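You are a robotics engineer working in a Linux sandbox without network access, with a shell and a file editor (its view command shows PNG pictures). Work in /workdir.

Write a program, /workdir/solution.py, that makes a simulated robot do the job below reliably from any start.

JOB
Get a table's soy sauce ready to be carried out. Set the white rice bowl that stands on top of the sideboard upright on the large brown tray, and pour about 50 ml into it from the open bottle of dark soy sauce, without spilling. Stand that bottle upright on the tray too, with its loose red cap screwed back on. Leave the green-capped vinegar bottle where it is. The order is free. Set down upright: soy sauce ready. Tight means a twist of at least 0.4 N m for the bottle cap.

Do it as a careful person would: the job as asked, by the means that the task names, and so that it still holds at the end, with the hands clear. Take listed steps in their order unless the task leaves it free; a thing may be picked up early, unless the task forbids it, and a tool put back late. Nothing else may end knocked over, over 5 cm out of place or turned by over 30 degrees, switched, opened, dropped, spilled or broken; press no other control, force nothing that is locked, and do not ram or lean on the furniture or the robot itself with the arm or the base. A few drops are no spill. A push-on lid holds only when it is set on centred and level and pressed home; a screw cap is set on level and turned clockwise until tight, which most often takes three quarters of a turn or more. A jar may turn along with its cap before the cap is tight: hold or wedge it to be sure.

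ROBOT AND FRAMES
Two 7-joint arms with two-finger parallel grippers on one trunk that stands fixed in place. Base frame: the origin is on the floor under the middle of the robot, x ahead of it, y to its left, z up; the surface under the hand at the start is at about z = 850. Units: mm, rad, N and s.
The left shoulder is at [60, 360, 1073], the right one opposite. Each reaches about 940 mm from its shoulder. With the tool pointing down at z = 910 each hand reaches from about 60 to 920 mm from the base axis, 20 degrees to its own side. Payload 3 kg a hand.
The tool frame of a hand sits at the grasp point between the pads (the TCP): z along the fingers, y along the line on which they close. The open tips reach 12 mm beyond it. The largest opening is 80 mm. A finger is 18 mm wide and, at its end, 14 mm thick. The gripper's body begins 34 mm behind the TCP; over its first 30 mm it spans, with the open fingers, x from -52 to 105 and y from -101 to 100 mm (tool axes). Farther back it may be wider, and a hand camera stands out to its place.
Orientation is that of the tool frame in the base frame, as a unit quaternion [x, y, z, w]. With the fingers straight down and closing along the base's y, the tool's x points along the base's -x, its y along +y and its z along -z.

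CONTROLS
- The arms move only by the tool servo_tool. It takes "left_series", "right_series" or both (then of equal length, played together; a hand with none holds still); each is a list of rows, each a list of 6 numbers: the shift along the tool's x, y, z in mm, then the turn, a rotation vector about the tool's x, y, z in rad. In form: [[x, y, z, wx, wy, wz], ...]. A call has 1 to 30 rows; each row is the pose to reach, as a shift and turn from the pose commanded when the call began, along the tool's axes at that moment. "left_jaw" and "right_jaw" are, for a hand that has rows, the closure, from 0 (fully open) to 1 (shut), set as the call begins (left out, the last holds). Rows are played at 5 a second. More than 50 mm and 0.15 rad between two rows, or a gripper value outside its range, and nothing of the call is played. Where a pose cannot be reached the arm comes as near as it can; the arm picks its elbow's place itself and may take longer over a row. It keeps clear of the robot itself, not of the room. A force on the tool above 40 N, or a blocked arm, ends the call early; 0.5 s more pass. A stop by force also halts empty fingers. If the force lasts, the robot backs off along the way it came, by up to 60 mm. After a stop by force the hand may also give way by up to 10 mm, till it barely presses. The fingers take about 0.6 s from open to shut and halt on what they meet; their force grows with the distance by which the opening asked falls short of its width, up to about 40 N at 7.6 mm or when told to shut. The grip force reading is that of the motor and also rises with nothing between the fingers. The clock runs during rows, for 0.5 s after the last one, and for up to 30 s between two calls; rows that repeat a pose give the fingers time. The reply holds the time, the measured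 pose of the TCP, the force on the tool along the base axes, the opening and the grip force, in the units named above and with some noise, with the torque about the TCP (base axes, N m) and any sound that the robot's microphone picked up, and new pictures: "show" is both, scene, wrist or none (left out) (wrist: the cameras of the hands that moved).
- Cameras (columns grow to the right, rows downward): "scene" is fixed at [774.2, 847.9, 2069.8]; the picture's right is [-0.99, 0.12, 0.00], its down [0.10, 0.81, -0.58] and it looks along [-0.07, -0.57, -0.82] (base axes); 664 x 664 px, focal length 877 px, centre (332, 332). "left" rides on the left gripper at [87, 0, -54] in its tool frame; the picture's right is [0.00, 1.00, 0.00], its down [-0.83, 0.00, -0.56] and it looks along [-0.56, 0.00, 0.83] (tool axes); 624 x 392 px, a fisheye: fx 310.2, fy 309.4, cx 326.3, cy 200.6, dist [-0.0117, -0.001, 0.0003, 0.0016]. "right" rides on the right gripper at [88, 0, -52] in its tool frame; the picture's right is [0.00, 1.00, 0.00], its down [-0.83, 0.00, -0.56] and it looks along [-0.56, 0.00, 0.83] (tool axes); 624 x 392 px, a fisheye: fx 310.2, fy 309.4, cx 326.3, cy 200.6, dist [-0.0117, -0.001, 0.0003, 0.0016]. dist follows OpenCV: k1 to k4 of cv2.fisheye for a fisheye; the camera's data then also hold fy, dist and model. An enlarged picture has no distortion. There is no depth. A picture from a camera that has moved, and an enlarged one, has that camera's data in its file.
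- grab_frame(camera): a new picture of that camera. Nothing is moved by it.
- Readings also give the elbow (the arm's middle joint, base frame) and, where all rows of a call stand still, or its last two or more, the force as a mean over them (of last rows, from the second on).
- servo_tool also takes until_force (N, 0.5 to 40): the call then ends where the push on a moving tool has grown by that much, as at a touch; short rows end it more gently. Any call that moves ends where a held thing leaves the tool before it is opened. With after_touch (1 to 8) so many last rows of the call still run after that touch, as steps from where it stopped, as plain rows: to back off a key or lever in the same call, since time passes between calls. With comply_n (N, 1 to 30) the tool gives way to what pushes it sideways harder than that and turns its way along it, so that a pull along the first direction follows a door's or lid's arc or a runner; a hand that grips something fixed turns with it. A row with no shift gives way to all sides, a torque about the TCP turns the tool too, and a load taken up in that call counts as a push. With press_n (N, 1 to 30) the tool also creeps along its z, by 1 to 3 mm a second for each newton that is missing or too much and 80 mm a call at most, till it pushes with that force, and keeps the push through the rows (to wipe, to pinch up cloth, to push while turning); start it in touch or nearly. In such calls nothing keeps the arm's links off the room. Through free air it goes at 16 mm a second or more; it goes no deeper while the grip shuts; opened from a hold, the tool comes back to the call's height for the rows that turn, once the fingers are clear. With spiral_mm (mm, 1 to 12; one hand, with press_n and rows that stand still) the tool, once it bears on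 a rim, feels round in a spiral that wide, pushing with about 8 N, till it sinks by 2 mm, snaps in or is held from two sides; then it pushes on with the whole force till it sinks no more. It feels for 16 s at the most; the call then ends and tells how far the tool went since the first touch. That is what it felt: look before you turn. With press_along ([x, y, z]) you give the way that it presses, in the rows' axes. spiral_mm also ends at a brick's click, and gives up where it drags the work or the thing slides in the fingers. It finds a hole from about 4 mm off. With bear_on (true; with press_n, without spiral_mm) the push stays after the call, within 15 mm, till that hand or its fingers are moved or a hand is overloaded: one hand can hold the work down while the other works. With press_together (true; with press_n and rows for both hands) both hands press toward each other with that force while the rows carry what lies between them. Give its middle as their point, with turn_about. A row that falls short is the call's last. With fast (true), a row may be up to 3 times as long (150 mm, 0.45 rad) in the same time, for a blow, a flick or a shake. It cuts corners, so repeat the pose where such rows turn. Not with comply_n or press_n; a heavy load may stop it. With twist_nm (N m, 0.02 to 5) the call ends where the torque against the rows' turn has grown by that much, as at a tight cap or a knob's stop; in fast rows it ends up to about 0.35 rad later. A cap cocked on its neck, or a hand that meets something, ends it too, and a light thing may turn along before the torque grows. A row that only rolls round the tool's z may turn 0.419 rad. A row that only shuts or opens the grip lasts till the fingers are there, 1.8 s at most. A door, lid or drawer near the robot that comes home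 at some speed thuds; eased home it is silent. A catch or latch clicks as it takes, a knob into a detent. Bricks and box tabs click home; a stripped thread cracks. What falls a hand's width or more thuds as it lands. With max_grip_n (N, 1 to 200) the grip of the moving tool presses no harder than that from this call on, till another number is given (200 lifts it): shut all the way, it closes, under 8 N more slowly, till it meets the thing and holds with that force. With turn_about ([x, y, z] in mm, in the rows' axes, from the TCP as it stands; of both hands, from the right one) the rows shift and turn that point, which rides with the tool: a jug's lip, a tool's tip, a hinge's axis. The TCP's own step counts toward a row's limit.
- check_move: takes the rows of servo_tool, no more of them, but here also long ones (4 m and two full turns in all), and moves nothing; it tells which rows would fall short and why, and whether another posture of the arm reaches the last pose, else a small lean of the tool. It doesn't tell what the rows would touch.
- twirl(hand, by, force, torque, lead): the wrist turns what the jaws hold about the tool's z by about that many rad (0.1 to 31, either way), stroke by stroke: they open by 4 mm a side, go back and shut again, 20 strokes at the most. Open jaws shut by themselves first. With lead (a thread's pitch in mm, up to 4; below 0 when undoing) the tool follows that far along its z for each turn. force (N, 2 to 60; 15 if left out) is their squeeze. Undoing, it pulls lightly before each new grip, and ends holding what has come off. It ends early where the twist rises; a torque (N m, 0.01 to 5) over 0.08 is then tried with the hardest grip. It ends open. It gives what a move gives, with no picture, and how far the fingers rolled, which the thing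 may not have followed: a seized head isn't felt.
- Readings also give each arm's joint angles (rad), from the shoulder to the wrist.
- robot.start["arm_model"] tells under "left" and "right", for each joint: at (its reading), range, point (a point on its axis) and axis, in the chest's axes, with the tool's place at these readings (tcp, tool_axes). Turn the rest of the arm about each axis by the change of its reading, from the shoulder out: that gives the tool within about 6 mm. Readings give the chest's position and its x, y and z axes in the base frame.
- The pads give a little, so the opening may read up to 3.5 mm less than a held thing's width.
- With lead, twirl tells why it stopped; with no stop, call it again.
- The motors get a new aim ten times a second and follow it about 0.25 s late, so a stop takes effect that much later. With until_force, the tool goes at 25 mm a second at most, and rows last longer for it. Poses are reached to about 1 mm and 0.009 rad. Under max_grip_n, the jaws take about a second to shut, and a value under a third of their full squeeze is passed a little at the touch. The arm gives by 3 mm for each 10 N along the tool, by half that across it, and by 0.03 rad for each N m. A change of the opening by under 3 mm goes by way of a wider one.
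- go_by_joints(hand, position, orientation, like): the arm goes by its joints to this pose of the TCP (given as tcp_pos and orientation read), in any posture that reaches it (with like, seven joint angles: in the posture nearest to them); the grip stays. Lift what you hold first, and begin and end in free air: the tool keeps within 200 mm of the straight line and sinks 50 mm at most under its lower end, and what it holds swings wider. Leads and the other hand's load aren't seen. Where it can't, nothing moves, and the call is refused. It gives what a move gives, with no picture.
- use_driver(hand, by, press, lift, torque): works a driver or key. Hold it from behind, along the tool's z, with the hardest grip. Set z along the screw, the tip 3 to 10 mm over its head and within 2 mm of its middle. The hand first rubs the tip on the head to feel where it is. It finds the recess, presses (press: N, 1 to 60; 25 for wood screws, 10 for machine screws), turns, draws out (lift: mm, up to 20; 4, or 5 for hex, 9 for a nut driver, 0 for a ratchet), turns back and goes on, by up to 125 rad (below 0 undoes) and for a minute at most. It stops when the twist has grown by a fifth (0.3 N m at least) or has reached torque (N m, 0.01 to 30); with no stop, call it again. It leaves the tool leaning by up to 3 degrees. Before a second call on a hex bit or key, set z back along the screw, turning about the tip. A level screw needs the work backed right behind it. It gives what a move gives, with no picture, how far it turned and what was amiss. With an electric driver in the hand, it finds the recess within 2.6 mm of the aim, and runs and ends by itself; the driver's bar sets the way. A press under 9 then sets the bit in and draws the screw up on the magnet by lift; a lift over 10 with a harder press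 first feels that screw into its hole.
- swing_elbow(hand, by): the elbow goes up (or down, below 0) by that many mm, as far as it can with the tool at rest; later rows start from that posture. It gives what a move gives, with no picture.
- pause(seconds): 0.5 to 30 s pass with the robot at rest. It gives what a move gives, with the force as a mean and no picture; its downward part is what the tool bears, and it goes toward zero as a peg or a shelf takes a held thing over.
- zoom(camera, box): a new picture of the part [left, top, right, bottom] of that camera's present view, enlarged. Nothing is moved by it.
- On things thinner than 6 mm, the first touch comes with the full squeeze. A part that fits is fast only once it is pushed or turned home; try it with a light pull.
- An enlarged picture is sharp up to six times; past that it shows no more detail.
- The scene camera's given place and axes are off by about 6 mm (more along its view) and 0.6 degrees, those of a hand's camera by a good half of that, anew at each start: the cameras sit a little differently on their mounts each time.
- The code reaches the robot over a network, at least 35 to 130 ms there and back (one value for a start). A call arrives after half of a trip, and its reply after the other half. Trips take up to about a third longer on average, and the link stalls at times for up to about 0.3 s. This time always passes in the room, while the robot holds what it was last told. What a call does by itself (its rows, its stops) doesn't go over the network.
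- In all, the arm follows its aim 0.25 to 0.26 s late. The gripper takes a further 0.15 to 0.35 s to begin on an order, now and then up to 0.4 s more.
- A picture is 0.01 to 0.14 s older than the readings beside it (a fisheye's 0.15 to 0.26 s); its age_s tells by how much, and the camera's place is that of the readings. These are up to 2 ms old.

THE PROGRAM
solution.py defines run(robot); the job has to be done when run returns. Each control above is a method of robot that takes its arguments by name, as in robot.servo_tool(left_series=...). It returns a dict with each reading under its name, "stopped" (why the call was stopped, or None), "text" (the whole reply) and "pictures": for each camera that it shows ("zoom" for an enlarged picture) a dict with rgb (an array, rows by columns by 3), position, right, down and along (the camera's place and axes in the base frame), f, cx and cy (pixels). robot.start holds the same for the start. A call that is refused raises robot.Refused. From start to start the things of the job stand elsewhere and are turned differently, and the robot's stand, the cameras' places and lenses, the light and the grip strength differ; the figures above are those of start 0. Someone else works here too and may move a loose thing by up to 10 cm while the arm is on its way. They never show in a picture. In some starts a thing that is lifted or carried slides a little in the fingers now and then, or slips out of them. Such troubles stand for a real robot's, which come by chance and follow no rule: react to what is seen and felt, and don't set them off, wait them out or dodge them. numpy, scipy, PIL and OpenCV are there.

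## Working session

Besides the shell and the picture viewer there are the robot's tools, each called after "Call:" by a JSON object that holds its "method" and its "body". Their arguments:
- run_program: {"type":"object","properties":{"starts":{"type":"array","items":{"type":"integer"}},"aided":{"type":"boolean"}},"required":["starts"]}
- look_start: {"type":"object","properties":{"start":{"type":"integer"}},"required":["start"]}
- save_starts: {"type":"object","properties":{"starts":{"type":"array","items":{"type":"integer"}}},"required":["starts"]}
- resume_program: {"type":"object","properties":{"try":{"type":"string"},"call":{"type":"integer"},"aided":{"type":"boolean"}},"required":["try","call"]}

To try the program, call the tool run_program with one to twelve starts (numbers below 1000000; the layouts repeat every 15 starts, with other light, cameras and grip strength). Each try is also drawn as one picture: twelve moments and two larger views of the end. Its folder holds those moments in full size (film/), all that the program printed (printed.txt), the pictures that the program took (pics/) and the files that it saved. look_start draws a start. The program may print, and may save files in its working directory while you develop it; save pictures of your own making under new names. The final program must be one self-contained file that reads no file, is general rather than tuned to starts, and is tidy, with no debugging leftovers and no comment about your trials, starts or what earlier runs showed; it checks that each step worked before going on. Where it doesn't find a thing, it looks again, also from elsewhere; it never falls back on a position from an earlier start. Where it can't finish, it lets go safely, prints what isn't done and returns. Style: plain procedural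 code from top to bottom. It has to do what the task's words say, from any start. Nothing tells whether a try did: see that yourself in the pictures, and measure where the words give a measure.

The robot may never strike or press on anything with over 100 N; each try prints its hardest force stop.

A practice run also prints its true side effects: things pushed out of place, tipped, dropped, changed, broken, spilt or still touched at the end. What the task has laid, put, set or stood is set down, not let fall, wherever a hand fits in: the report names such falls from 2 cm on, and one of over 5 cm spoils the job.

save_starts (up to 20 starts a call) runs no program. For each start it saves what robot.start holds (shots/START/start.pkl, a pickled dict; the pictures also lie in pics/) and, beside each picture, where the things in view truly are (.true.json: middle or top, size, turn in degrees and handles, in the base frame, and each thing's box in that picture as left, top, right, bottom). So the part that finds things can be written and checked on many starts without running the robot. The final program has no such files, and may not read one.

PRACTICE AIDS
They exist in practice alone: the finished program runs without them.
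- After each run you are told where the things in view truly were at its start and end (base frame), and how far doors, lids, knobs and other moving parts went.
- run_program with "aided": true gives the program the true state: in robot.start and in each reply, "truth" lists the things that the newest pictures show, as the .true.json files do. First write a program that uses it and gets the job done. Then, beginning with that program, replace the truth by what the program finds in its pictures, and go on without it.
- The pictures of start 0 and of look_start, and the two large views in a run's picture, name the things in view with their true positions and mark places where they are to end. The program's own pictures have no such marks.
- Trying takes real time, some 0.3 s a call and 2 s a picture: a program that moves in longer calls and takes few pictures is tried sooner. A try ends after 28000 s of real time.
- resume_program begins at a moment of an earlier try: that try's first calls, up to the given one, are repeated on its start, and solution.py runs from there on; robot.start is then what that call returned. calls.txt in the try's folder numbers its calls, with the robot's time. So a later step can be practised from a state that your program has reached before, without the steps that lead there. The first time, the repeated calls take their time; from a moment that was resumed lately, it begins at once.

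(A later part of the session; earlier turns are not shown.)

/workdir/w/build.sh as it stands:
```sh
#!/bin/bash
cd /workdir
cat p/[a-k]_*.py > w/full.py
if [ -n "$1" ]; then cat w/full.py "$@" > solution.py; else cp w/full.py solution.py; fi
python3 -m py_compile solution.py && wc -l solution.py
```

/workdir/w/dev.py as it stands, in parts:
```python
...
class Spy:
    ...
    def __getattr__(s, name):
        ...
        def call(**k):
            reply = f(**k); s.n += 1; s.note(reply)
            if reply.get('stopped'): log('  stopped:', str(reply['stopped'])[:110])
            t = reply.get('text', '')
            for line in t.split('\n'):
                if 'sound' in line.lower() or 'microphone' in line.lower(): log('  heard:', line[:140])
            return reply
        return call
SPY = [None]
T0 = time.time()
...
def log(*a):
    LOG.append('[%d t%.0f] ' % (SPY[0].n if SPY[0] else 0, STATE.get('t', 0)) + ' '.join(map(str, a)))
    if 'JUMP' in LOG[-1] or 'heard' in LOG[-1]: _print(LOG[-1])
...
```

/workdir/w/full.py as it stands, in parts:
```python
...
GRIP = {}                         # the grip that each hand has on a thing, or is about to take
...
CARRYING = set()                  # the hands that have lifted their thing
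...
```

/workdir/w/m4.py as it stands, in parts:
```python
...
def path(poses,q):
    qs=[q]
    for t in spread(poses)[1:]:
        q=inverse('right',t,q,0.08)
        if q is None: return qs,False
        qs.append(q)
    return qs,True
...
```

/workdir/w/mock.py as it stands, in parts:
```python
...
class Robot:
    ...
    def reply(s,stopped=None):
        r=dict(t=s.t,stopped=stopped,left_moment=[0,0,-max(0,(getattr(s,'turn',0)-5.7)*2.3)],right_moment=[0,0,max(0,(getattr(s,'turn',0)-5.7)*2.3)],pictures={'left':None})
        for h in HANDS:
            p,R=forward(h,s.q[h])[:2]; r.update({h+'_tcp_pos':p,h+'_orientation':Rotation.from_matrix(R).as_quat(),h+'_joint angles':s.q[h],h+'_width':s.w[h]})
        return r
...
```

Call:
{"method": "run_program", "body": {"starts": [114,107,108,109,110,111,112,113,105,106,115,116]}}

```text
start 114: the program ran to its end; ended at 626 s after 367 calls; force stops 0; side effects: none; picture: runs/022_start114/film.png
truly, at the start (base frame, mm): rice bowl middle [776.0, -176.0, 879.0], turned -84.0 degrees; tray top [763.0, 246.0, 854.0], turned -176.0 degrees; soy sauce bottle middle [689.0, -31.0, 916.0], turned -84.0 degrees; cooking pot lid middle [771.0, -420.0, 1065.0], turned -90.0 degrees; bottle cap middle [874.0, -180.0, 978.0], turned 90.0 degrees; electric cooking pot heat dial middle [641.0, -420.0, 902.0], turned to 210.0 degrees (shut 210.0, open 0.0); electric cooking pot middle [771.0, -420.0, 945.0], turned -90.0 degrees; electric cooking pot plug middle [988.0, -260.0, 1020.0], turned -90.0 degrees; vinegar bottle middle [874.0, -180.0, 916.0], turned 90.0 degrees; lid middle [878.0, -30.0, 957.0], turned -95.0 degrees; canteen tray middle [763.0, 246.0, 861.0], turned -176.0 degrees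; bottle cap middle [794.0, -60.0, 858.0], turned 90.0 degrees
truly, at the end (base frame, mm): rice bowl middle [666.0, 267.0, 883.0], turned -84.0 degrees; tray top [763.0, 246.0, 854.0], turned -176.0 degrees; soy sauce bottle middle [645.0, 158.0, 920.0], turned -95.0 degrees
truly, parts that move: electric cooking pot heat dial turns from 210 (shut) to 0 (open) degrees: 210 at the start, 210 to 210 on the way, 210 at the end; top left sideboard drawer slides from 0 (shut) to 388 (open) mm: 0 at the start, 0 to 0 on the way, 0 at the end; top right sideboard drawer slides from 0 (shut) to 388 (open) mm: 0 at the start, 0 to 0 on the way, 0 at the end
Trying again: the bowl has to be gripped another way.
Trying again: the bowl has to be gripped another way.
Trying again: the bowl has to be gripped another way.
The bowl holds about 51 ml.
Trying again: the bottle slipped out of the left hand.
Soy sauce ready.

start 107: the program ran to its end; ended at 378 s after 240 calls; force stops 0; side effects: soy bottle tipped; spilled 46 ml or g; something was spilt; picture: runs/022_start107/film.png
truly, at the start (base frame, mm): rice bowl middle [545.0, -153.0, 879.0], turned -95.0 degrees; tray top [712.0, 381.0, 854.0], turned 79.0 degrees; soy sauce bottle middle [552.0, 20.0, 916.0], turned -44.0 degrees; bottle cap middle [858.0, -230.0, 978.0], turned 90.0 degrees; lid middle [878.0, -80.0, 957.0], turned -95.0 degrees; bottle cap middle [778.0, -110.0, 858.0], turned 90.0 degrees; vinegar bottle middle [858.0, -230.0, 916.0], turned 90.0 degrees; cooking pot lid middle [771.0, -470.0, 1065.0], turned -90.0 degrees; tea tin middle [878.0, -80.0, 906.0], turned -95.0 degrees; electric cooking pot heat dial middle [641.0, -470.0, 902.0], turned to 210.0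 degrees (shut 210.0, open 0.0); electric cooking pot plug middle [988.0, -310.0, 1020.0], turned -90.0 degrees; electric cooking pot middle [771.0, -470.0, 945.0], turned -90.0 degrees; canteen tray middle [712.0, 381.0, 861.0], turned 79.0 degrees
truly, at the end (base frame, mm): rice bowl middle [687.0, 404.0, 883.0], turned -141.0 degrees; tray top [712.0, 381.0, 854.0], turned 79.0 degrees; soy sauce bottle middle [571.0, 95.0, 875.0], turned -17.0 degrees
truly, parts that move: electric cooking pot heat dial turns from 210 (shut) to 0 (open) degrees: 210 at the start, 210 to 210 on the way, 210 at the end; top left sideboard drawer slides from 0 (shut) to 388 (open) mm: 0 at the start, 0 to 0 on the way, 0 at the end; top right sideboard drawer slides from 0 (shut) to 388 (open) mm: 0 at the start, 0 to 0 on the way, 0 at the end
Trying again: no place was found for the bowl.
Trying again: the bottle slipped out of the left hand.
Trying again: the bottle slipped out of the left hand.
Trying again: the bottle is not standing where it was.
Trying again: the bottle is not standing where it was.
Trying again: the bottle is not standing where it was.
Trying again: the bottle is not standing where it was.
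Trying again: the bottle is not standing where it was.
Not done: the sauce is not poured; the cap is not on the bottle; the cap is not screwed tight; the bottle is not on the tray.

start 108: the program ran to its end; ended at 441 s after 253 calls; force stops 0; side effects: none; picture: runs/022_start108/film.png
truly, at the start (base frame, mm): rice bowl middle [673.0, -221.0, 879.0], turned 154.0 degrees; tray top [766.0, 232.0, 854.0], turned 1.0 degrees; soy sauce bottle middle [646.0, 10.0, 916.0], turned 46.0 degrees; cooking pot lid middle [821.0, -470.0, 1065.0], turned -90.0 degrees; electric cooking pot heat dial middle [691.0, -470.0, 902.0], turned to 210.0 degrees (shut 210.0, open 0.0); bottle cap middle [893.0, -230.0, 978.0], turned 90.0 degrees; canteen tray middle [766.0, 232.0, 861.0], turned 1.0 degrees; electric cooking pot middle [821.0, -470.0, 945.0], turned -90.0 degrees; bottle cap middle [813.0, -110.0, 858.0], turned 90.0 degrees; vinegar bottle middle [893.0, -230.0, 916.0], turned 90.0 degrees
truly, at the end (base frame, mm): rice bowl middle [678.0, 263.0, 883.0], turned 158.0 degrees; tray top [766.0, 232.0, 854.0], turned 1.0 degrees; soy sauce bottle middle [640.0, 149.0, 920.0], turned 46.0 degrees
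truly, parts that move: electric cooking pot heat dial turns from 210 (shut) to 0 (open) degrees: 210 at the start, 210 to 210 on the way, 210 at the end; top left sideboard drawer slides from 0 (shut) to 388 (open) mm: 0 at the start, 0 to 0 on the way, 0 at the end; top right sideboard drawer slides from 0 (shut) to 388 (open) mm: 0 at the start, 0 to 0 on the way, 0 at the end
The bowl holds about 51 ml.
Soy sauce ready.

start 109: the program ran to its end; ended at 376 s after 220 calls; force stops 0; side effects: none; picture: runs/022_start109/film.png
truly, at the start (base frame, mm): rice bowl middle [627.0, -227.0, 879.0], turned -151.0 degrees; tray top [745.0, 370.0, 854.0], turned -146.0 degrees; soy sauce bottle middle [820.0, -19.0, 916.0], turned 163.0 degrees; bottle cap middle [813.0, -230.0, 978.0], turned 90.0 degrees; vinegar bottle middle [813.0, -230.0, 916.0], turned 90.0 degrees; cooking pot lid middle [821.0, -470.0, 1065.0], turned -90.0 degrees; bottle cap middle [733.0, -110.0, 858.0], turned 90.0 degrees; canteen tray middle [745.0, 370.0, 861.0], turned -146.0 degrees; electric cooking pot heat dial middle [691.0, -470.0, 902.0], turned to 210.0 degrees (shut 210.0, open 0.0); lid middle [928.0, -80.0, 957.0], turned -95.0 degrees; electric cooking pot middle [821.0, -470.0, 945.0], turned -90.0 degrees
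truly, at the end (base frame, mm): rice bowl middle [678.0, 364.0, 883.0], turned -149.0 degrees; tray top [745.0, 370.0, 854.0], turned -146.0 degrees; soy sauce bottle middle [678.0, 237.0, 920.0], turned 172.0 degrees
truly, parts that move: electric cooking pot heat dial turns from 210 (shut) to 0 (open) degrees: 210 at the start, 210 to 210 on the way, 210 at the end; top left sideboard drawer slides from 0 (shut) to 388 (open) mm: 0 at the start, 0 to 0 on the way, 0 at the end; top right sideboard drawer slides from 0 (shut) to 388 (open) mm: 0 at the start, 0 to 0 on the way, 0 at the end
The bowl holds about 49 ml.
Soy sauce ready.

start 110: the program ran to its end; ended at 418 s after 251 calls; force stops 0; side effects: none; picture: runs/022_start110/film.png
truly, at the start (base frame, mm): rice bowl middle [526.0, -68.0, 879.0], turned -163.0 degrees; tray top [665.0, 437.0, 854.0], turned -81.0 degrees; soy sauce bottle middle [751.0, 147.0, 916.0], turned 95.0 degrees; bottle cap middle [750.0, -143.0, 978.0], turned 90.0 degrees; vinegar bottle middle [750.0, -143.0, 916.0], turned 90.0 degrees; bottle cap middle [670.0, -23.0, 858.0], turned 90.0 degrees; lid middle [828.0, -30.0, 957.0], turned -95.0 degrees; tea tin middle [828.0, -30.0, 906.0], turned -95.0 degrees; canteen tray middle [665.0, 437.0, 861.0], turned -81.0 degrees; cooking pot lid middle [721.0, -420.0, 1065.0], turned -90.0 degrees; electric cooking pot plug middle [938.0, -260.0, 1020.0], turned -90.0 degrees; electric cooking pot heat dial middle [591.0, -420.0, 902.0], turned to 210.0 degrees (shut 210.0, open 0.0); electric cooking pot middle [721.0, -420.0, 945.0], turned -90.0 degrees
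truly, at the end (base frame, mm): rice bowl middle [664.0, 396.0, 883.0], turned -155.0 degrees; tray top [665.0, 437.0, 854.0], turned -81.0 degrees; soy sauce bottle middle [614.0, 287.0, 920.0], turned 51.0 degrees; bottle cap middle [614.0, 287.0, 983.0], turned -43.0 degrees; cooking pot lid middle [721.0, -420.0, 1065.0], turned -90.0 degrees; electric cooking pot heat dial middle [591.0, -420.0, 902.0], turned to 210.0 degrees (shut 210.0, open 0.0)
truly, parts that move: electric cooking pot heat dial turns from 210 (shut) to 0 (open) degrees: 210 at the start, 210 to 210 on the way, 210 at the end; top left sideboard drawer slides from 0 (shut) to 388 (open) mm: 0 at the start, 0 to 0 on the way, 0 at the end; top right sideboard drawer slides from 0 (shut) to 388 (open) mm: 0 at the start, 0 to 0 on the way, 0 at the end
Trying again: the bowl is not standing where it was.
The bowl holds about 48 ml.
Soy sauce ready.

start 111: the program ran to its end; ended at 403 s after 246 calls; force stops 0; side effects: none; picture: runs/022_start111/film.png
truly, at the start (base frame, mm): rice bowl middle [519.0, -293.0, 879.0], turned 154.0 degrees; tray top [716.0, 347.0, 854.0], turned 100.0 degrees; soy sauce bottle middle [601.0, -60.0, 916.0], turned -61.0 degrees; bottle cap middle [718.0, -280.0, 978.0], turned 90.0 degrees; cooking pot lid middle [721.0, -520.0, 1065.0], turned -90.0 degrees; vinegar bottle middle [718.0, -280.0, 916.0], turned 90.0 degrees; electric cooking pot heat dial middle [591.0, -520.0, 902.0], turned to 210.0 degrees (shut 210.0, open 0.0); bottle cap middle [638.0, -160.0, 858.0], turned 90.0 degrees; electric cooking pot middle [721.0, -520.0, 945.0], turned -90.0 degrees
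truly, at the end (base frame, mm): rice bowl middle [668.0, 404.0, 883.0], turned 160.0 degrees; tray top [716.0, 347.0, 854.0], turned 100.0 degrees; soy sauce bottle middle [678.0, 219.0, 920.0], turned -41.0 degrees; cooking pot lid middle [721.0, -520.0, 1065.0], turned -90.0 degrees; electric cooking pot heat dial middle [591.0, -520.0, 902.0], turned to 210.0 degrees (shut 210.0, open 0.0)
truly, parts that move: electric cooking pot heat dial turns from 210 (shut) to 0 (open) degrees: 210 at the start, 210 to 210 on the way, 210 at the end; top left sideboard drawer slides from 0 (shut) to 388 (open) mm: 0 at the start, 0 to 0 on the way, 0 at the end; top right sideboard drawer slides from 0 (shut) to 388 (open) mm: 0 at the start, 0 to 0 on the way, 0 at the end; kettle switch turns from 0 (shut) to 14 (open) degrees: 0 at the start, 0 to 0 on the way, 0 at the end
The bowl holds about 50 ml.
Soy sauce ready.

start 112: the program ran to its end; ended at 390 s after 228 calls; force stops 0; side effects: none; picture: runs/022_start112/film.png
truly, at the start (base frame, mm): rice bowl middle [546.0, -191.0, 879.0], turned 140.0 degrees; tray top [692.0, 358.0, 854.0], turned 112.0 degrees; soy sauce bottle middle [702.0, -36.0, 916.0], turned 141.0 degrees; bottle cap middle [750.0, -249.0, 978.0], turned 90.0 degrees; cooking pot lid middle [721.0, -520.0, 1065.0], turned -90.0 degrees; vinegar bottle middle [750.0, -249.0, 916.0], turned 90.0 degrees; lid middle [828.0, -130.0, 957.0], turned -95.0 degrees; bottle cap middle [670.0, -129.0, 858.0], turned 90.0 degrees; electric cooking pot heat dial middle [591.0, -520.0, 902.0], turned to 210.0 degrees (shut 210.0, open 0.0); canteen tray middle [692.0, 358.0, 861.0], turned 112.0 degrees; electric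 cooking pot middle [721.0, -520.0, 945.0], turned -90.0 degrees; electric cooking pot plug middle [938.0, -360.0, 1020.0], turned -90.0 degrees
truly, at the end (base frame, mm): rice bowl middle [663.0, 403.0, 883.0], turned 142.0 degrees; tray top [692.0, 358.0, 854.0], turned 112.0 degrees; soy sauce bottle middle [679.0, 217.0, 920.0], turned 122.0 degrees; cooking pot lid middle [721.0, -520.0, 1065.0], turned -90.0 degrees; electric cooking pot heat dial middle [591.0, -520.0, 902.0], turned to 210.0 degrees (shut 210.0, open 0.0)
truly, parts that move: electric cooking pot heat dial turns from 210 (shut) to 0 (open) degrees: 210 at the start, 210 to 210 on the way, 210 at the end; top left sideboard drawer slides from 0 (shut) to 388 (open) mm: 0 at the start, 0 to 0 on the way, 0 at the end; kettle switch turns from 0 (shut) to 14 (open) degrees: 0 at the start, 0 to 0 on the way, 0 at the end
The bowl holds about 52 ml.
Soy sauce ready.

start 113: the program ran to its end; ended at 390 s after 224 calls; force stops 0; side effects: none; picture: runs/022_start113/film.png
truly, at the start (base frame, mm): rice bowl middle [743.0, -74.0, 879.0], turned 89.0 degrees; tray top [744.0, 350.0, 854.0], turned 76.0 degrees; soy sauce bottle middle [593.0, -117.0, 916.0], turned 144.0 degrees; bottle cap middle [850.0, -280.0, 978.0], turned 90.0 degrees; cooking pot lid middle [821.0, -470.0, 1065.0], turned -90.0 degrees; electric cooking pot heat dial middle [691.0, -470.0, 902.0], turned to 210.0 degrees (shut 210.0, open 0.0); vinegar bottle middle [850.0, -280.0, 916.0], turned 90.0 degrees; bottle cap middle [770.0, -160.0, 858.0], turned 90.0 degrees; electric cooking pot middle [821.0, -470.0, 945.0], turned -90.0 degrees; lid middle [928.0, -80.0,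 957.0], turned -95.0 degrees; electric cooking pot plug middle [1038.0, -310.0, 1020.0], turned -90.0 degrees; tea tin middle [928.0, -80.0, 906.0], turned -95.0 degrees
truly, at the end (base frame, mm): rice bowl middle [710.0, 395.0, 883.0], turned 96.0 degrees; tray top [744.0, 350.0, 854.0], turned 76.0 degrees; soy sauce bottle middle [695.0, 236.0, 920.0], turned 166.0 degrees
truly, parts that move: electric cooking pot heat dial turns from 210 (shut) to 0 (open) degrees: 210 at the start, 210 to 210 on the way, 210 at the end; top left sideboard drawer slides from 0 (shut) to 388 (open) mm: 0 at the start, 0 to 0 on the way, 0 at the end; top right sideboard drawer slides from 0 (shut) to 388 (open) mm: 0 at the start, 0 to 0 on the way, 0 at the end
The bowl holds about 50 ml.
Soy sauce ready.

start 105: the program ran to its end; ended at 437 s after 276 calls; force stops 0; side effects: none; picture: runs/022_start105/film.png
truly, at the start (base frame, mm): rice bowl middle [599.0, -185.0, 879.0], turned 113.0 degrees; tray top [793.0, 290.0, 854.0], turned 15.0 degrees; soy sauce bottle middle [774.0, -15.0, 916.0], turned 146.0 degrees; cooking pot lid middle [821.0, -470.0, 1065.0], turned -90.0 degrees; electric cooking pot heat dial middle [691.0, -470.0, 902.0], turned to 210.0 degrees (shut 210.0, open 0.0); canteen tray middle [793.0, 290.0, 861.0], turned 15.0 degrees
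truly, at the end (base frame, mm): rice bowl middle [705.0, 304.0, 883.0], turned 115.0 degrees; tray top [793.0, 290.0, 854.0], turned 15.0 degrees; soy sauce bottle middle [682.0, 182.0, 920.0], turned 171.0 degrees
truly, parts that move: electric cooking pot heat dial turns from 210 (shut) to 0 (open) degrees: 210 at the start, 210 to 210 on the way, 210 at the end; top left sideboard drawer slides from 0 (shut) to 388 (open) mm: 0 at the start, 0 to 0 on the way, 0 at the end; top right sideboard drawer slides from 0 (shut) to 388 (open) mm: 0 at the start, 0 to 0 on the way, 0 at the end
The bowl holds about 53 ml.
Trying again: the bottle slipped out of the left hand.
Trying again: the left hand fell short of its goal.
Soy sauce ready.

start 106: the program ran to its end; ended at 423 s after 264 calls; force stops 0; side effects: none; picture: runs/022_start106/film.png
truly, at the start (base frame, mm): rice bowl middle [579.0, -394.0, 879.0], turned 81.0 degrees; tray top [702.0, 242.0, 854.0], turned 95.0 degrees; soy sauce bottle middle [734.0, -139.0, 916.0], turned -81.0 degrees; bottle cap middle [736.0, -280.0, 978.0], turned 90.0 degrees; cooking pot lid middle [771.0, -520.0, 1065.0], turned -90.0 degrees; vinegar bottle middle [736.0, -280.0, 916.0], turned 90.0 degrees; electric cooking pot heat dial middle [641.0, -520.0, 902.0], turned to 210.0 degrees (shut 210.0, open 0.0); electric cooking pot middle [771.0, -520.0, 945.0], turned -90.0 degrees; bottle cap middle [656.0, -160.0, 858.0], turned 90.0 degrees; lid middle [878.0, -130.0, 957.0], turned -95.0 degrees; electric cooking pot plug middle [988.0, -360.0, 1020.0], turned -90.0 degrees; canteen tray middle [702.0, 242.0, 861.0], turned 95.0 degrees
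truly, at the end (base frame, mm): rice bowl middle [664.0, 316.0, 883.0], turned 81.0 degrees; tray top [702.0, 242.0, 854.0], turned 95.0 degrees; soy sauce bottle middle [644.0, 111.0, 920.0], turned -81.0 degrees
truly, parts that move: electric cooking pot heat dial turns from 210 (shut) to 0 (open) degrees: 210 at the start, 210 to 210 on the way, 210 at the end; top left sideboard drawer slides from 0 (shut) to 388 (open) mm: 0 at the start, 0 to 0 on the way, 0 at the end; top right sideboard drawer slides from 0 (shut) to 388 (open) mm: 0 at the start, 0 to 0 on the way, 0 at the end
Trying again: the bowl has been moved.
The bowl holds about 49 ml.
Soy sauce ready.

start 115: the program ran to its end; ended at 377 s after 226 calls; force stops 0; side effects: none; picture: runs/022_start115/film.png
truly, at the start (base frame, mm): rice bowl middle [507.0, -152.0, 879.0], turned -146.0 degrees; tray top [708.0, 389.0, 854.0], turned 104.0 degrees; soy sauce bottle middle [490.0, 28.0, 916.0], turned -119.0 degrees; bottle cap middle [750.0, -201.0, 978.0], turned 90.0 degrees; cooking pot lid middle [721.0, -470.0, 1065.0], turned -90.0 degrees; vinegar bottle middle [750.0, -201.0, 916.0], turned 90.0 degrees; lid middle [828.0, -80.0, 957.0], turned -95.0 degrees; electric cooking pot plug middle [938.0, -310.0, 1020.0], turned -90.0 degrees; electric cooking pot middle [721.0, -470.0, 945.0], turned -90.0 degrees; bottle cap middle [670.0, -81.0, 858.0], turned 90.0 degrees; electric cooking pot heat dial middle [591.0, -470.0, 902.0], turned to 210.0 degrees (shut 210.0, open 0.0); tea tin middle [828.0, -80.0, 906.0], turned -95.0 degrees; electric cooking pot cord middle [883.0, -356.0, 883.0]; canteen tray middle [708.0, 389.0, 861.0], turned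 104.0 degrees
truly, at the end (base frame, mm): rice bowl middle [667.0, 396.0, 883.0], turned -147.0 degrees; tray top [708.0, 389.0, 854.0], turned 104.0 degrees; soy sauce bottle middle [673.0, 258.0, 920.0], turned -125.0 degrees; cooking pot lid middle [721.0, -470.0, 1065.0], turned -90.0 degrees; electric cooking pot heat dial middle [591.0, -470.0, 902.0], turned to 210.0 degrees (shut 210.0, open 0.0)
truly, parts that move: electric cooking pot heat dial turns from 210 (shut) to 0 (open) degrees: 210 at the start, 210 to 210 on the way, 210 at the end; top left sideboard drawer slides from 0 (shut) to 388 (open) mm: 0 at the start, 0 to 0 on the way, 0 at the end; top right sideboard drawer slides from 0 (shut) to 388 (open) mm: 0 at the start, 0 to 0 on the way, 0 at the end
The bowl holds about 52 ml.
Soy sauce ready.

start 116: the program ran to its end; ended at 418 s after 262 calls; force stops 0; side effects: none; picture: runs/022_start116/film.png
truly, at the start (base frame, mm): rice bowl middle [546.0, -241.0, 879.0], turned 75.0 degrees; tray top [815.0, 333.0, 854.0], turned -94.0 degrees; soy sauce bottle middle [545.0, 120.0, 916.0], turned 163.0 degrees; cooking pot lid middle [771.0, -470.0, 1065.0], turned -90.0 degrees; bottle cap middle [876.0, -230.0, 978.0], turned 90.0 degrees; electric cooking pot heat dial middle [641.0, -470.0, 902.0], turned to 210.0 degrees (shut 210.0, open 0.0); bottle cap middle [796.0, -110.0, 858.0], turned 90.0 degrees; lid middle [878.0, -80.0, 957.0], turned -95.0 degrees; electric cooking pot middle [771.0, -470.0, 945.0], turned -90.0 degrees; canteen tray middle [815.0, 333.0, 861.0], turned -94.0 degrees; vinegar bottle middle [876.0, -230.0, 916.0], turned 90.0 degrees; tea tin middle [878.0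, -80.0, 906.0], turned -95.0 degrees
truly, at the end (base frame, mm): rice bowl middle [777.0, 364.0, 883.0], turned 78.0 degrees; tray top [815.0, 333.0, 854.0], turned -94.0 degrees; soy sauce bottle middle [743.0, 220.0, 920.0], turned 146.0 degrees
truly, parts that move: electric cooking pot heat dial turns from 210 (shut) to 0 (open) degrees: 210 at the start, 210 to 210 on the way, 210 at the end; top left sideboard drawer slides from 0 (shut) to 388 (open) mm: 0 at the start, 0 to 0 on the way, 0 at the end; top right sideboard drawer slides from 0 (shut) to 388 (open) mm: 0 at the start, 0 to 0 on the way, 0 at the end
The bowl holds about 50 ml.
Trying again: the cap cannot be gripped.
Soy sauce ready.
```

View /workdir/runs/022_start107/film.png

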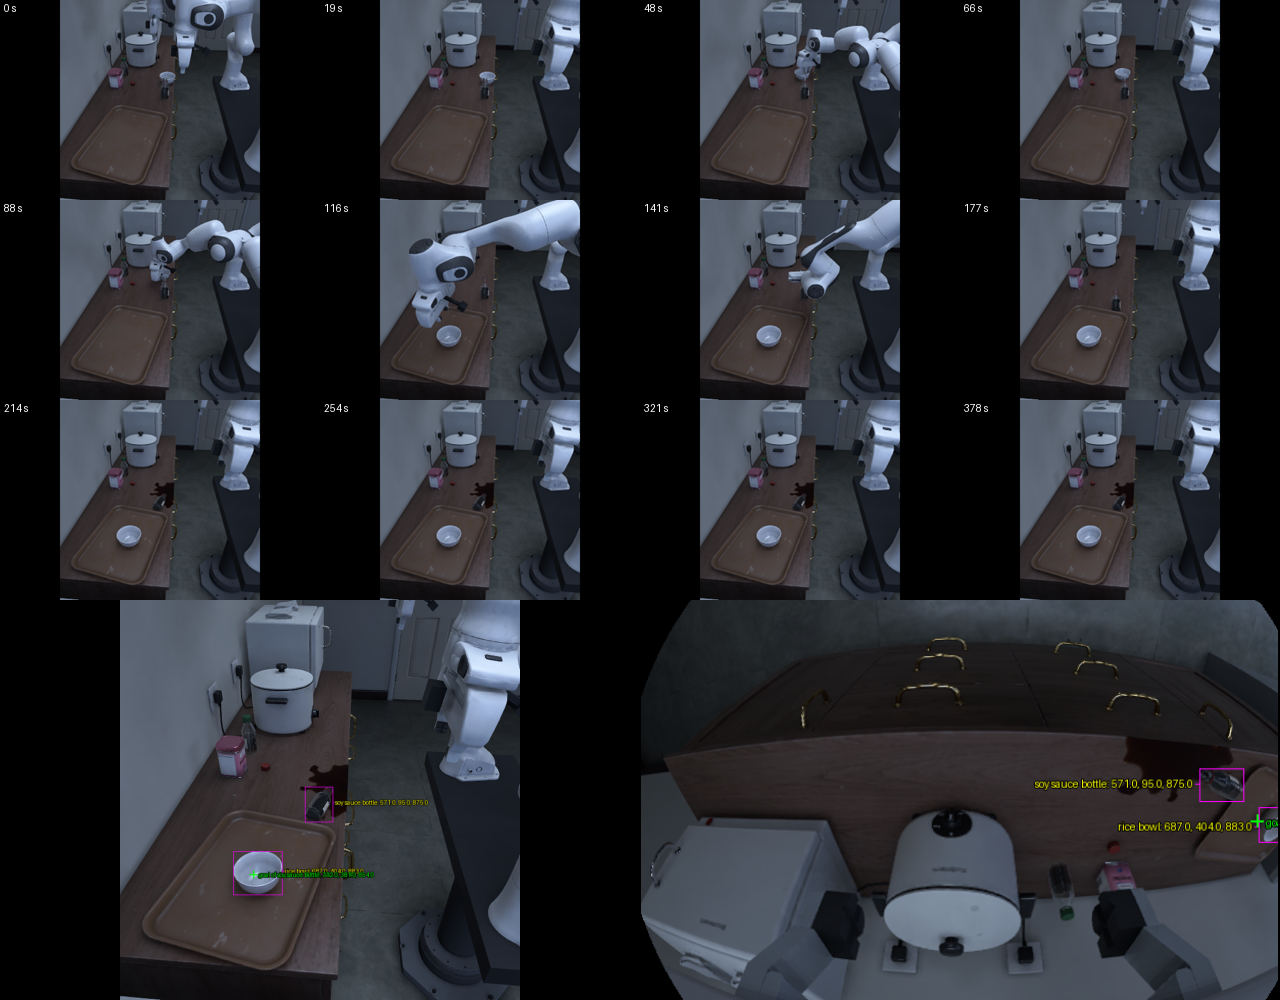

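```bash
cd /workdir; ls runs/022_start107/pics | grep png | tr '\n' ' ' | cut -c1-1500; echo; awk '{printf "%s:%s:%s ", $1,$2,substr($4,1,5)}' runs/022_start107/calls.txt | cut -c1-2600
```

```text
000_left.png 000_right.png 000_scene.png 006_left.png 008_left.png 013_right.png 015_right.png 022_left.png 023_zoom.png 025_left.png 036_left.png 044_left.png 046_left.png 051_right.png 053_right.png 060_left.png 061_zoom.png 063_left.png 074_left.png 080_left.png 088_left.png 089_zoom.png 091_left.png 092_zoom.png 095_left.png 096_zoom.png 102_left.png 103_zoom.png 105_left.png 106_zoom.png 113_left.png 125_left.png 127_left.png 132_right.png 134_right.png 140_left.png 141_zoom.png 143_left.png 144_zoom.png 149_left.png 160_left.png 162_left.png 166_right.png 169_right.png 175_left.png 176_zoom.png 177_zoom.png 178_zoom.png 179_zoom.png 184_left.png 186_left.png 191_right.png 193_right.png 199_left.png 200_zoom.png 201_zoom.png 202_zoom.png 203_zoom.png 208_left.png 210_left.png 215_right.png 217_right.png 223_left.png 224_zoom.png 225_zoom.png 226_zoom.png 227_zoom.png 232_left.png 234_left.png 239_right.png 241_right.png 247_left.png 248_zoom.png 249_zoom.png 250_zoom.png 251_zoom.png 256_left.png 258_left.png 262_right.png 265_right.png 270_left.png 271_zoom.png 272_zoom.png 273_zoom.png 274_zoom.png 

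1:2.5:go_by 2:4.0:go_by 3:4.8:servo 4:7.0:go_by 5:7.0:grab_ 6:9.8:go_by 7:9.9:grab_ 8:12.2:go_by 9:13.0:servo 10:14.4:go_by 11:14.5:grab_ 12:16.6:go_by 13:16.7:grab_ 14:18.9:go_by 15:26.9:go_by 16:28.3:servo 17:29.5:servo 18:29.6:grab_ 19:29.8:zoom 20:31.7:servo 21:31.8:grab_ 22:34.3:servo 23:35.5:servo 24:36.7:servo 25:42.4:servo 26:47.6:servo 27:48.8:servo 28:50.4:servo 29:50.5:grab_ 30:52.4:servo 31:54.6:servo 32:58.0:go_by 33:59.2:servo 34:60.6:go_by 35:60.7:grab_ 36:63.4:go_by 37:63.5:grab_ 38:66.4:go_by 39:67.2:servo 40:68.8:go_by 41:68.9:grab_ 42:70.8:go_by 43:70.9:grab_ 44:73.0:go_by 45:81.0:go_by 46:82.4:servo 47:83.6:servo 48:83.7:grab_ 49:83.9:zoom 50:85.8:servo 51:85.9:grab_ 52:88.3:servo 53:89.5:servo 54:90.7:servo 55:91.9:servo 56:94.6:servo 57:100.4:servo 58:101.6:servo 59:101.7:grab_ 60:104.2:servo 61:109.6:servo 62:110.8:servo 63:112.2:servo 64:112.3:grab_ 65:114.2:servo 66:115.7:servo 67:118.4:go_by 68:121.8:go_by 69:123.2:servo 70:123.3:grab_ 71:123.5:zoom 72:128.9:servo 73:129.0:grab_ 74:129.2:zoom 75:132.4:servo 76:132.5:grab_ 77:132.7:zoom 78:136.1:servo 79:139.2:go_by 80:140.4:servo 81:141.7:servo 82:141.8:grab_ 83:142.0:zoom 84:144.1:servo 85:144.2:grab_ 86:144.4:zoom 87:147.2:servo 88:148.4:servo 89:149.7:servo 90:151.6:servo 91:153.9:servo 92:154.0:grab_ 93:156.0:servo 94:159.1:servo 95:160.5:servo 96:162.8:servo 97:164.1:servo 98:165.3:servo 99:168.0:go_by 100:168.8:servo 101:170.3:go_by 102:170.4:grab_ 103:172.5:go_by 104:172.6:grab_ 105:174.8:go_by 106:175.6:servo 107:177.1:go_by 108:177.2:grab_ 109:179.2:go_by 110:179.3:grab_ 111:181.3:go_by 112:190.7:go_by 113:192.1:servo 114:192.9:servo 115:193.0:grab_ 116:193.2:zoom 117:195.3:servo 118:195.4:grab_ 119:195.7:zoom 120:198.6:servo 121:200.3:servo 122:201.5:servo 123:201.6:grab_ 124:203.3:servo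 125:205.6:servo 126:207.0:servo 127:208.6:servo 128:209.8:servo 129:211.3:servo 130:213.9:go_by 131:214.7:servo 132:216.2:go_by 133:216.3:grab_ 134:219.0:go_by 135:219.1:grab_ 136:222.0:go_by 137:222.8:servo 138:224.4:go_by 139:224.5:grab_ 140:226.5:go_by 141:226.6:grab_ 142:228.7:go_by 143:238.2:go_by 144:239.7:servo 145:240.5:servo 146:240.6:grab_ 147:240.8:zoom 148:241.0:zoom 149:241.2:zoom 150:241.3:zoom 151:242.8:servo 152:245.6:go_by 153:246.4:servo 154:248.6:go_by 155:248.7:grab_ 156:251.3:go_by 157:251.4:grab_ 158:253.8:go_by 159:254.6:servo 160:256.1:go_by 161:256.2:grab_ 162:258.2:go_by 163:258.3:grab_ 164:260.4:go_by 165:269.9:go_by 166:271.3:servo 167:272.1:servo 168:272.2:grab_ 169:272.5:zoom 170:272.6:zoom 171:272.8:zoom 172:273.0:zoom 173:275.2:servo 174:277.8:go_by 175:
```

```bash
cd /workdir && python3 - <<'EOF'
import sys; sys.path.insert(0,'w'); from ed import *
sub('w/dev.py',"            t = reply.get('text', '')\n","""            t = reply.get('text', '')
            for h in CARRYING:
                if name == 'servo_tool': log('    carry', h, GRIP[h]['name'], 'tcp', reply[h + '_tcp_pos'], 'w', reply[h + '_width'], 'gf', reply[h + '_grasp_force'], 'F', reply[h + '_contact_force'], 'M', reply[h + '_moment'], 'rows', len(k.get(h + '_series', [])),
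                    [l for l in t.split('\\n') if not l.startswith(('t:', 'left', 'right', 'chest', 'stops', 'hardest', 'truth'))])
""")
EOF
w/build.sh w/dev.py
```

```text
1464 solution.py
```

Call:
{"method": "run_program", "body": {"starts": [107,114,105], "aided": true}}

```text
start 107: the program ran to its end; ended at 513 s after 306 calls; force stops 0; side effects: none; picture: runs/023_start107/film.png
truly, at the start (base frame, mm): rice bowl middle [545.0, -153.0, 879.0], turned -95.0 degrees; tray top [712.0, 381.0, 854.0], turned 79.0 degrees; soy sauce bottle middle [552.0, 20.0, 916.0], turned -44.0 degrees; bottle cap middle [858.0, -230.0, 978.0], turned 90.0 degrees; lid middle [878.0, -80.0, 957.0], turned -95.0 degrees; bottle cap middle [778.0, -110.0, 858.0], turned 90.0 degrees; vinegar bottle middle [858.0, -230.0, 916.0], turned 90.0 degrees; cooking pot lid middle [771.0, -470.0, 1065.0], turned -90.0 degrees; tea tin middle [878.0, -80.0, 906.0], turned -95.0 degrees; electric cooking pot heat dial middle [641.0, -470.0, 902.0], turned to 210.0 degrees (shut 210.0, open 0.0); electric cooking pot plug middle [988.0, -310.0, 1020.0], turned -90.0 degrees; electric cooking pot middle [771.0, -470.0, 945.0], turned -90.0 degrees; canteen tray middle [712.0, 381.0, 861.0], turned 79.0 degrees
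truly, at the end (base frame, mm): rice bowl middle [679.0, 394.0, 883.0], turned -144.0 degrees; tray top [712.0, 381.0, 854.0], turned 79.0 degrees; soy sauce bottle middle [636.0, 268.0, 920.0], turned -27.0 degrees; bottle cap middle [636.0, 268.0, 983.0], turned -40.0 degrees
truly, parts that move: electric cooking pot heat dial turns from 210 (shut) to 0 (open) degrees: 210 at the start, 210 to 210 on the way, 210 at the end; top left sideboard drawer slides from 0 (shut) to 388 (open) mm: 0 at the start, 0 to 0 on the way, 0 at the end; top right sideboard drawer slides from 0 (shut) to 388 (open) mm: 0 at the start, 0 to 0 on the way, 0 at the end
[24 t41] Trying again: no place was found for the bowl.
[112 t217] The bowl holds about 51 ml.
[227 t398] Trying again: the bottle slipped out of the left hand.
[256 t439] Trying again: the bottle slipped out of the left hand.
[306 t512] Soy sauce ready.

start 114: the program ran to its end; ended at 504 s after 282 calls; force stops 0; side effects: none; picture: runs/023_start114/film.png
truly, at the start (base frame, mm): rice bowl middle [776.0, -176.0, 879.0], turned -84.0 degrees; tray top [763.0, 246.0, 854.0], turned -176.0 degrees; soy sauce bottle middle [689.0, -31.0, 916.0], turned -84.0 degrees; cooking pot lid middle [771.0, -420.0, 1065.0], turned -90.0 degrees; bottle cap middle [874.0, -180.0, 978.0], turned 90.0 degrees; electric cooking pot heat dial middle [641.0, -420.0, 902.0], turned to 210.0 degrees (shut 210.0, open 0.0); electric cooking pot middle [771.0, -420.0, 945.0], turned -90.0 degrees; electric cooking pot plug middle [988.0, -260.0, 1020.0], turned -90.0 degrees; vinegar bottle middle [874.0, -180.0, 916.0], turned 90.0 degrees; lid middle [878.0, -30.0, 957.0], turned -95.0 degrees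; canteen tray middle [763.0, 246.0, 861.0], turned -176.0 degrees; bottle cap middle [794.0, -60.0, 858.0], turned 90.0 degrees
truly, at the end (base frame, mm): rice bowl middle [692.0, 279.0, 883.0], turned -87.0 degrees; tray top [763.0, 246.0, 854.0], turned -176.0 degrees; soy sauce bottle middle [642.0, 171.0, 920.0], turned -92.0 degrees
truly, parts that move: electric cooking pot heat dial turns from 210 (shut) to 0 (open) degrees: 210 at the start, 210 to 210 on the way, 210 at the end; top left sideboard drawer slides from 0 (shut) to 388 (open) mm: 0 at the start, 0 to 0 on the way, 0 at the end; top right sideboard drawer slides from 0 (shut) to 388 (open) mm: 0 at the start, 0 to 0 on the way, 0 at the end
[20 t37]   JUMP bowl [776.0, -176.0, 879.0] -> [724.0, -132.0, 879.0] tilt 0
[21 t39]   JUMP bowl [724.0, -132.0, 879.0] -> [708.0, -120.0, 879.0] tilt 0
[21 t39] Trying again: the bowl has been moved.
[104 t215] The bowl holds about 52 ml.
[282 t504] Soy sauce ready.

start 105: the program ran to its end; ended at 475 s after 295 calls; force stops 0; side effects: none; picture: runs/023_start105/film.png
truly, at the start (base frame, mm): rice bowl middle [599.0, -185.0, 879.0], turned 113.0 degrees; tray top [793.0, 290.0, 854.0], turned 15.0 degrees; soy sauce bottle middle [774.0, -15.0, 916.0], turned 146.0 degrees; cooking pot lid middle [821.0, -470.0, 1065.0], turned -90.0 degrees; electric cooking pot heat dial middle [691.0, -470.0, 902.0], turned to 210.0 degrees (shut 210.0, open 0.0); canteen tray middle [793.0, 290.0, 861.0], turned 15.0 degrees
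truly, at the end (base frame, mm): rice bowl middle [703.0, 303.0, 883.0], turned 114.0 degrees; tray top [793.0, 290.0, 854.0], turned 15.0 degrees; soy sauce bottle middle [682.0, 182.0, 920.0], turned 142.0 degrees
truly, parts that move: electric cooking pot heat dial turns from 210 (shut) to 0 (open) degrees: 210 at the start, 210 to 210 on the way, 210 at the end; top left sideboard drawer slides from 0 (shut) to 388 (open) mm: 0 at the start, 0 to 0 on the way, 0 at the end; top right sideboard drawer slides from 0 (shut) to 388 (open) mm: 0 at the start, 0 to 0 on the way, 0 at the end
[84 t163] The bowl holds about 50 ml.
[224 t369] Trying again: the bottle slipped out of the left hand.
[228 t374] Trying again: the left hand fell short of its goal.
[247 t404] Trying again: the bottle has to be gripped another way.
[295 t475] Soy sauce ready.
```

```bash
cd /workdir && ls runs | tail -20 && wc -l p/*.py && md5sum solution.py && cat w/build.sh && cat w/dev.py
```

```text
021_start68
021_start69
021_start71
021_start72
021_start73
022_start105
022_start106
022_start107
022_start108
022_start109
022_start110
022_start111
022_start112
022_start113
022_start114
022_start115
022_start116
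023_start105
023_start107
023_start114
   55 p/a_head.py
   94 p/b_arm.py
  153 p/c_see.py
   67 p/d_fit.py
  116 p/e_clear.py
  120 p/f_move.py
  131 p/g_look.py
  239 p/h_grip.py
   97 p/i_pour.py
  133 p/j_cap.py
  162 p/k_job.py
 1367 total
7aa4e57ed3b96dac5fbd6cdbd9fb5d8d  solution.py
#!/bin/bash
cd /workdir
cat p/[a-k]_*.py > w/full.py
if [ -n "$1" ]; then cat w/full.py "$@" > solution.py; else cp w/full.py solution.py; fi
python3 -m py_compile solution.py && wc -l solution.py


# ================= dev wrapper
import pickle, time, traceback
np.set_printoptions(precision=1, suppress=True, linewidth=200)
TRUTH = {}
SAVED = []
NAMES = {'rice bowl': 'bowl', 'soy sauce bottle': 'bottle', 'vinegar bottle': 'vinegar', 'tea tin': 'tin', 'canteen tray': 'tray'}
class Spy:
    def __init__(s, robot):
        s.r = robot; s.start = robot.start; s.Refused = robot.Refused; s.n = 0; s.note(robot.start)
    def note(s, reply):
        for t in reply.get('truth') or []:
            n = NAMES.get(t['name'])
            if t['name'] == 'bottle cap' and 'centre' in t:
                v = TRUTH.get('vinegar')
                if not (v and np.linalg.norm(np.array(t['centre'][:2]) - v['centre'][:2]) < 15) and not (v is None and t['centre'][2] > 900): n = 'cap'
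            if n and 'centre' in t:
                o = TRUTH.get(n); held = [g['name'] for g in GRIP.values()]
                if o and n not in held and not (n == 'cap' and 'cap on' in DONE) and (np.linalg.norm(np.subtract(o['centre'], t['centre'])) > 4 or abs(o.get('tilt', 0) - t.get('tilt', 0)) > 3) and not o.get('held'):
                    log('  JUMP', n, o['centre'], '->', t['centre'], 'tilt', t.get('tilt'))
                TRUTH[n] = dict(t, held=n in held)
        for g in GRIP.values():
            if g['name'] in TRUTH: TRUTH[g['name']]['held'] = True
    def __getattr__(s, name):
        f = getattr(s.r, name)
        def call(**k):
            reply = f(**k); s.n += 1; s.note(reply)
            if reply.get('stopped'): log('  stopped:', str(reply['stopped'])[:110])
            t = reply.get('text', '')
            for h in CARRYING:
                if name == 'servo_tool': log('    carry', h, GRIP[h]['name'], 'tcp', reply[h + '_tcp_pos'], 'w', reply[h + '_width'], 'gf', reply[h + '_grasp_force'], 'F', reply[h + '_contact_force'], 'M', reply[h + '_moment'], 'rows', len(k.get(h + '_series', [])),
                    [l for l in t.split('\n') if not l.startswith(('t:', 'left', 'right', 'chest', 'stops', 'hardest', 'truth'))])
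            for line in t.split('\n'):
                if 'sound' in line.lower() or 'microphone' in line.lower(): log('  heard:', line[:140])
            return reply
        return call
SPY = [None]
T0 = time.time()
LOG = []
_print = print
def log(*a):
    LOG.append('[%d t%.0f] ' % (SPY[0].n if SPY[0] else 0, STATE.get('t', 0)) + ' '.join(map(str, a)))
    if 'JUMP' in LOG[-1] or 'heard' in LOG[-1]: _print(LOG[-1])
def print(*a):
    log(*a); _print(LOG[-1][:200])
def terr(name, foot):
    t = TRUTH.get(name)
    return '' if not t else 'err %s tilt %s' % (np.array(foot[:2]) - t['centre'][:2], t.get('tilt'))
def wrap(name, after=None, before=None):
    f = globals()[name]
    def g(*a, **k):
        if before: before(*a, **k)
        r = f(*a, **k)
        if after: after(r, *a, **k)
        return r
    globals()[name] = g
LASTFIT = [None]
def _fit(r, view, shape, foot, R=None, **k):
    LASTFIT[0] = r
    if r[1] > 0.5 and (R is None or view['dist'] is None):
        v = {k: view[k] for k in ('hand', 'axes', 'position', 'focal', 'centre', 'dist')}; v['rgb'] = view['rgb'].astype(np.uint8)
        SAVED.append(dict(kind='fit', view=v, shape=shape, foot=r[0], R=R, mount=MOUNT[view['hand']].copy(), n=SPY[0].n, pose=pose(view['hand']), truth=dict(TRUTH)))
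wrap('fit_outline', _fit)
wrap('read_table', lambda r, v: log('table', r, 'edges', WORLD['edges'][1:], 'tray', WORLD['tray'][0], round(math.degrees(WORLD['tray'][1])), terr('tray', WORLD['tray'][0]), '|', '; '.join('%s %s %s' % (n, WORLD[n][:2], terr(n, WORLD[n])[:18]) for n in BULK if n in WORLD)))
wrap('locate', lambda r, robot, hand, name: log('locate', hand, name, r[0], 'share %.2f' % LASTFIT[0][1], terr(name, r[0])))
wrap('calibrate', lambda r, robot, hand, name, az: log('mount', hand, MOUNT[hand], WORLD[name], terr(name, WORLD[name])))
OLD = [None]
def _seat_before(hand): OLD[0] = GRIP[hand]['foot'].copy()
def _seat(hand, always):
    g = GRIP[hand]; p, R = pose(hand); old = OLD[0]
    if always or np.linalg.norm(g['foot'] - old) > 1: log('seat', hand, g['name'], 'share %.2f' % LASTFIT[0][1], 'shift', g['foot'] - old, 'foot', p + R @ g['foot'], 'est tilt %.1f' % math.degrees(math.acos(min(1, (R @ g['axes'])[2, 2]))), terr(g['name'], p + R @ g['foot']), 'w', STATE[hand + '_width'])
wrap('check_bottle', lambda r, robot, view=None: _seat('left', view is None), lambda *a: _seat_before('left'))
wrap('check_cap', lambda r, robot: _seat('right', True), lambda *a: _seat_before('right'))
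wrap('take', lambda r, robot, hand, g: log('took', hand, g['name'], 'w', STATE[hand + '_width'], 'F', STATE[hand + '_contact_force']),
     lambda robot, hand, g: log('take', hand, g['name'], 'az %d' % math.degrees(g['azimuth'])))
wrap('tray_moved', lambda r, *a: log('tray_moved', r))
wrap('feel_down', lambda r, robot, hand, *a: log('felt', r, 'foot', pose(hand)[0] + pose(hand)[1] @ GRIP[hand]['foot'], 'F', STATE[hand + '_contact_force']))
def _bowl(r, robot, view, az):
    p, R = pose('left'); tilt = math.degrees(math.acos((R @ GRIP['left']['axes'])[2, 2]))
    log('pour tilt %.1f vol %.1f share %.2f' % (tilt, r, LASTFIT[0][1]), LASTFIT[0][0], 'true tilt', TRUTH.get('bottle', {}).get('tilt'))
    v = dict(view); v['rgb'] = v['rgb'].astype(np.uint8)
    SAVED.append(dict(view=v, bowl=LASTFIT[0][0], az=az, tilt=tilt, vol=r, t=STATE['t'], pose=(p, R), grip=dict(GRIP['left']), n=SPY[0].n))
wrap('read_bowl', _bowl)
wrap('twist', lambda r: log('turned %d twist %.2f' % (math.degrees(sum(TURNS)), r), 'L', STATE['left_moment'], 'F', STATE['right_contact_force']))
for _n in ('bring_bowl', 'pour_sauce', 'put_cap_on', 'tighten_cap', 'bring_bottle', 'screw_cap'):
    wrap(_n, None, lambda *a, _n=_n: log('==', _n))
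_run = run
def run(robot):
    SPY[0] = Spy(robot)
    try:
        _run(SPY[0])
    except Exception:
        _print(traceback.format_exc()[-1500:])
    log('end', DONE)
    open('log.txt', 'w').write('\n'.join(LOG) + '\n')
    pickle.dump(SAVED, open('saved.pkl', 'wb'))
```

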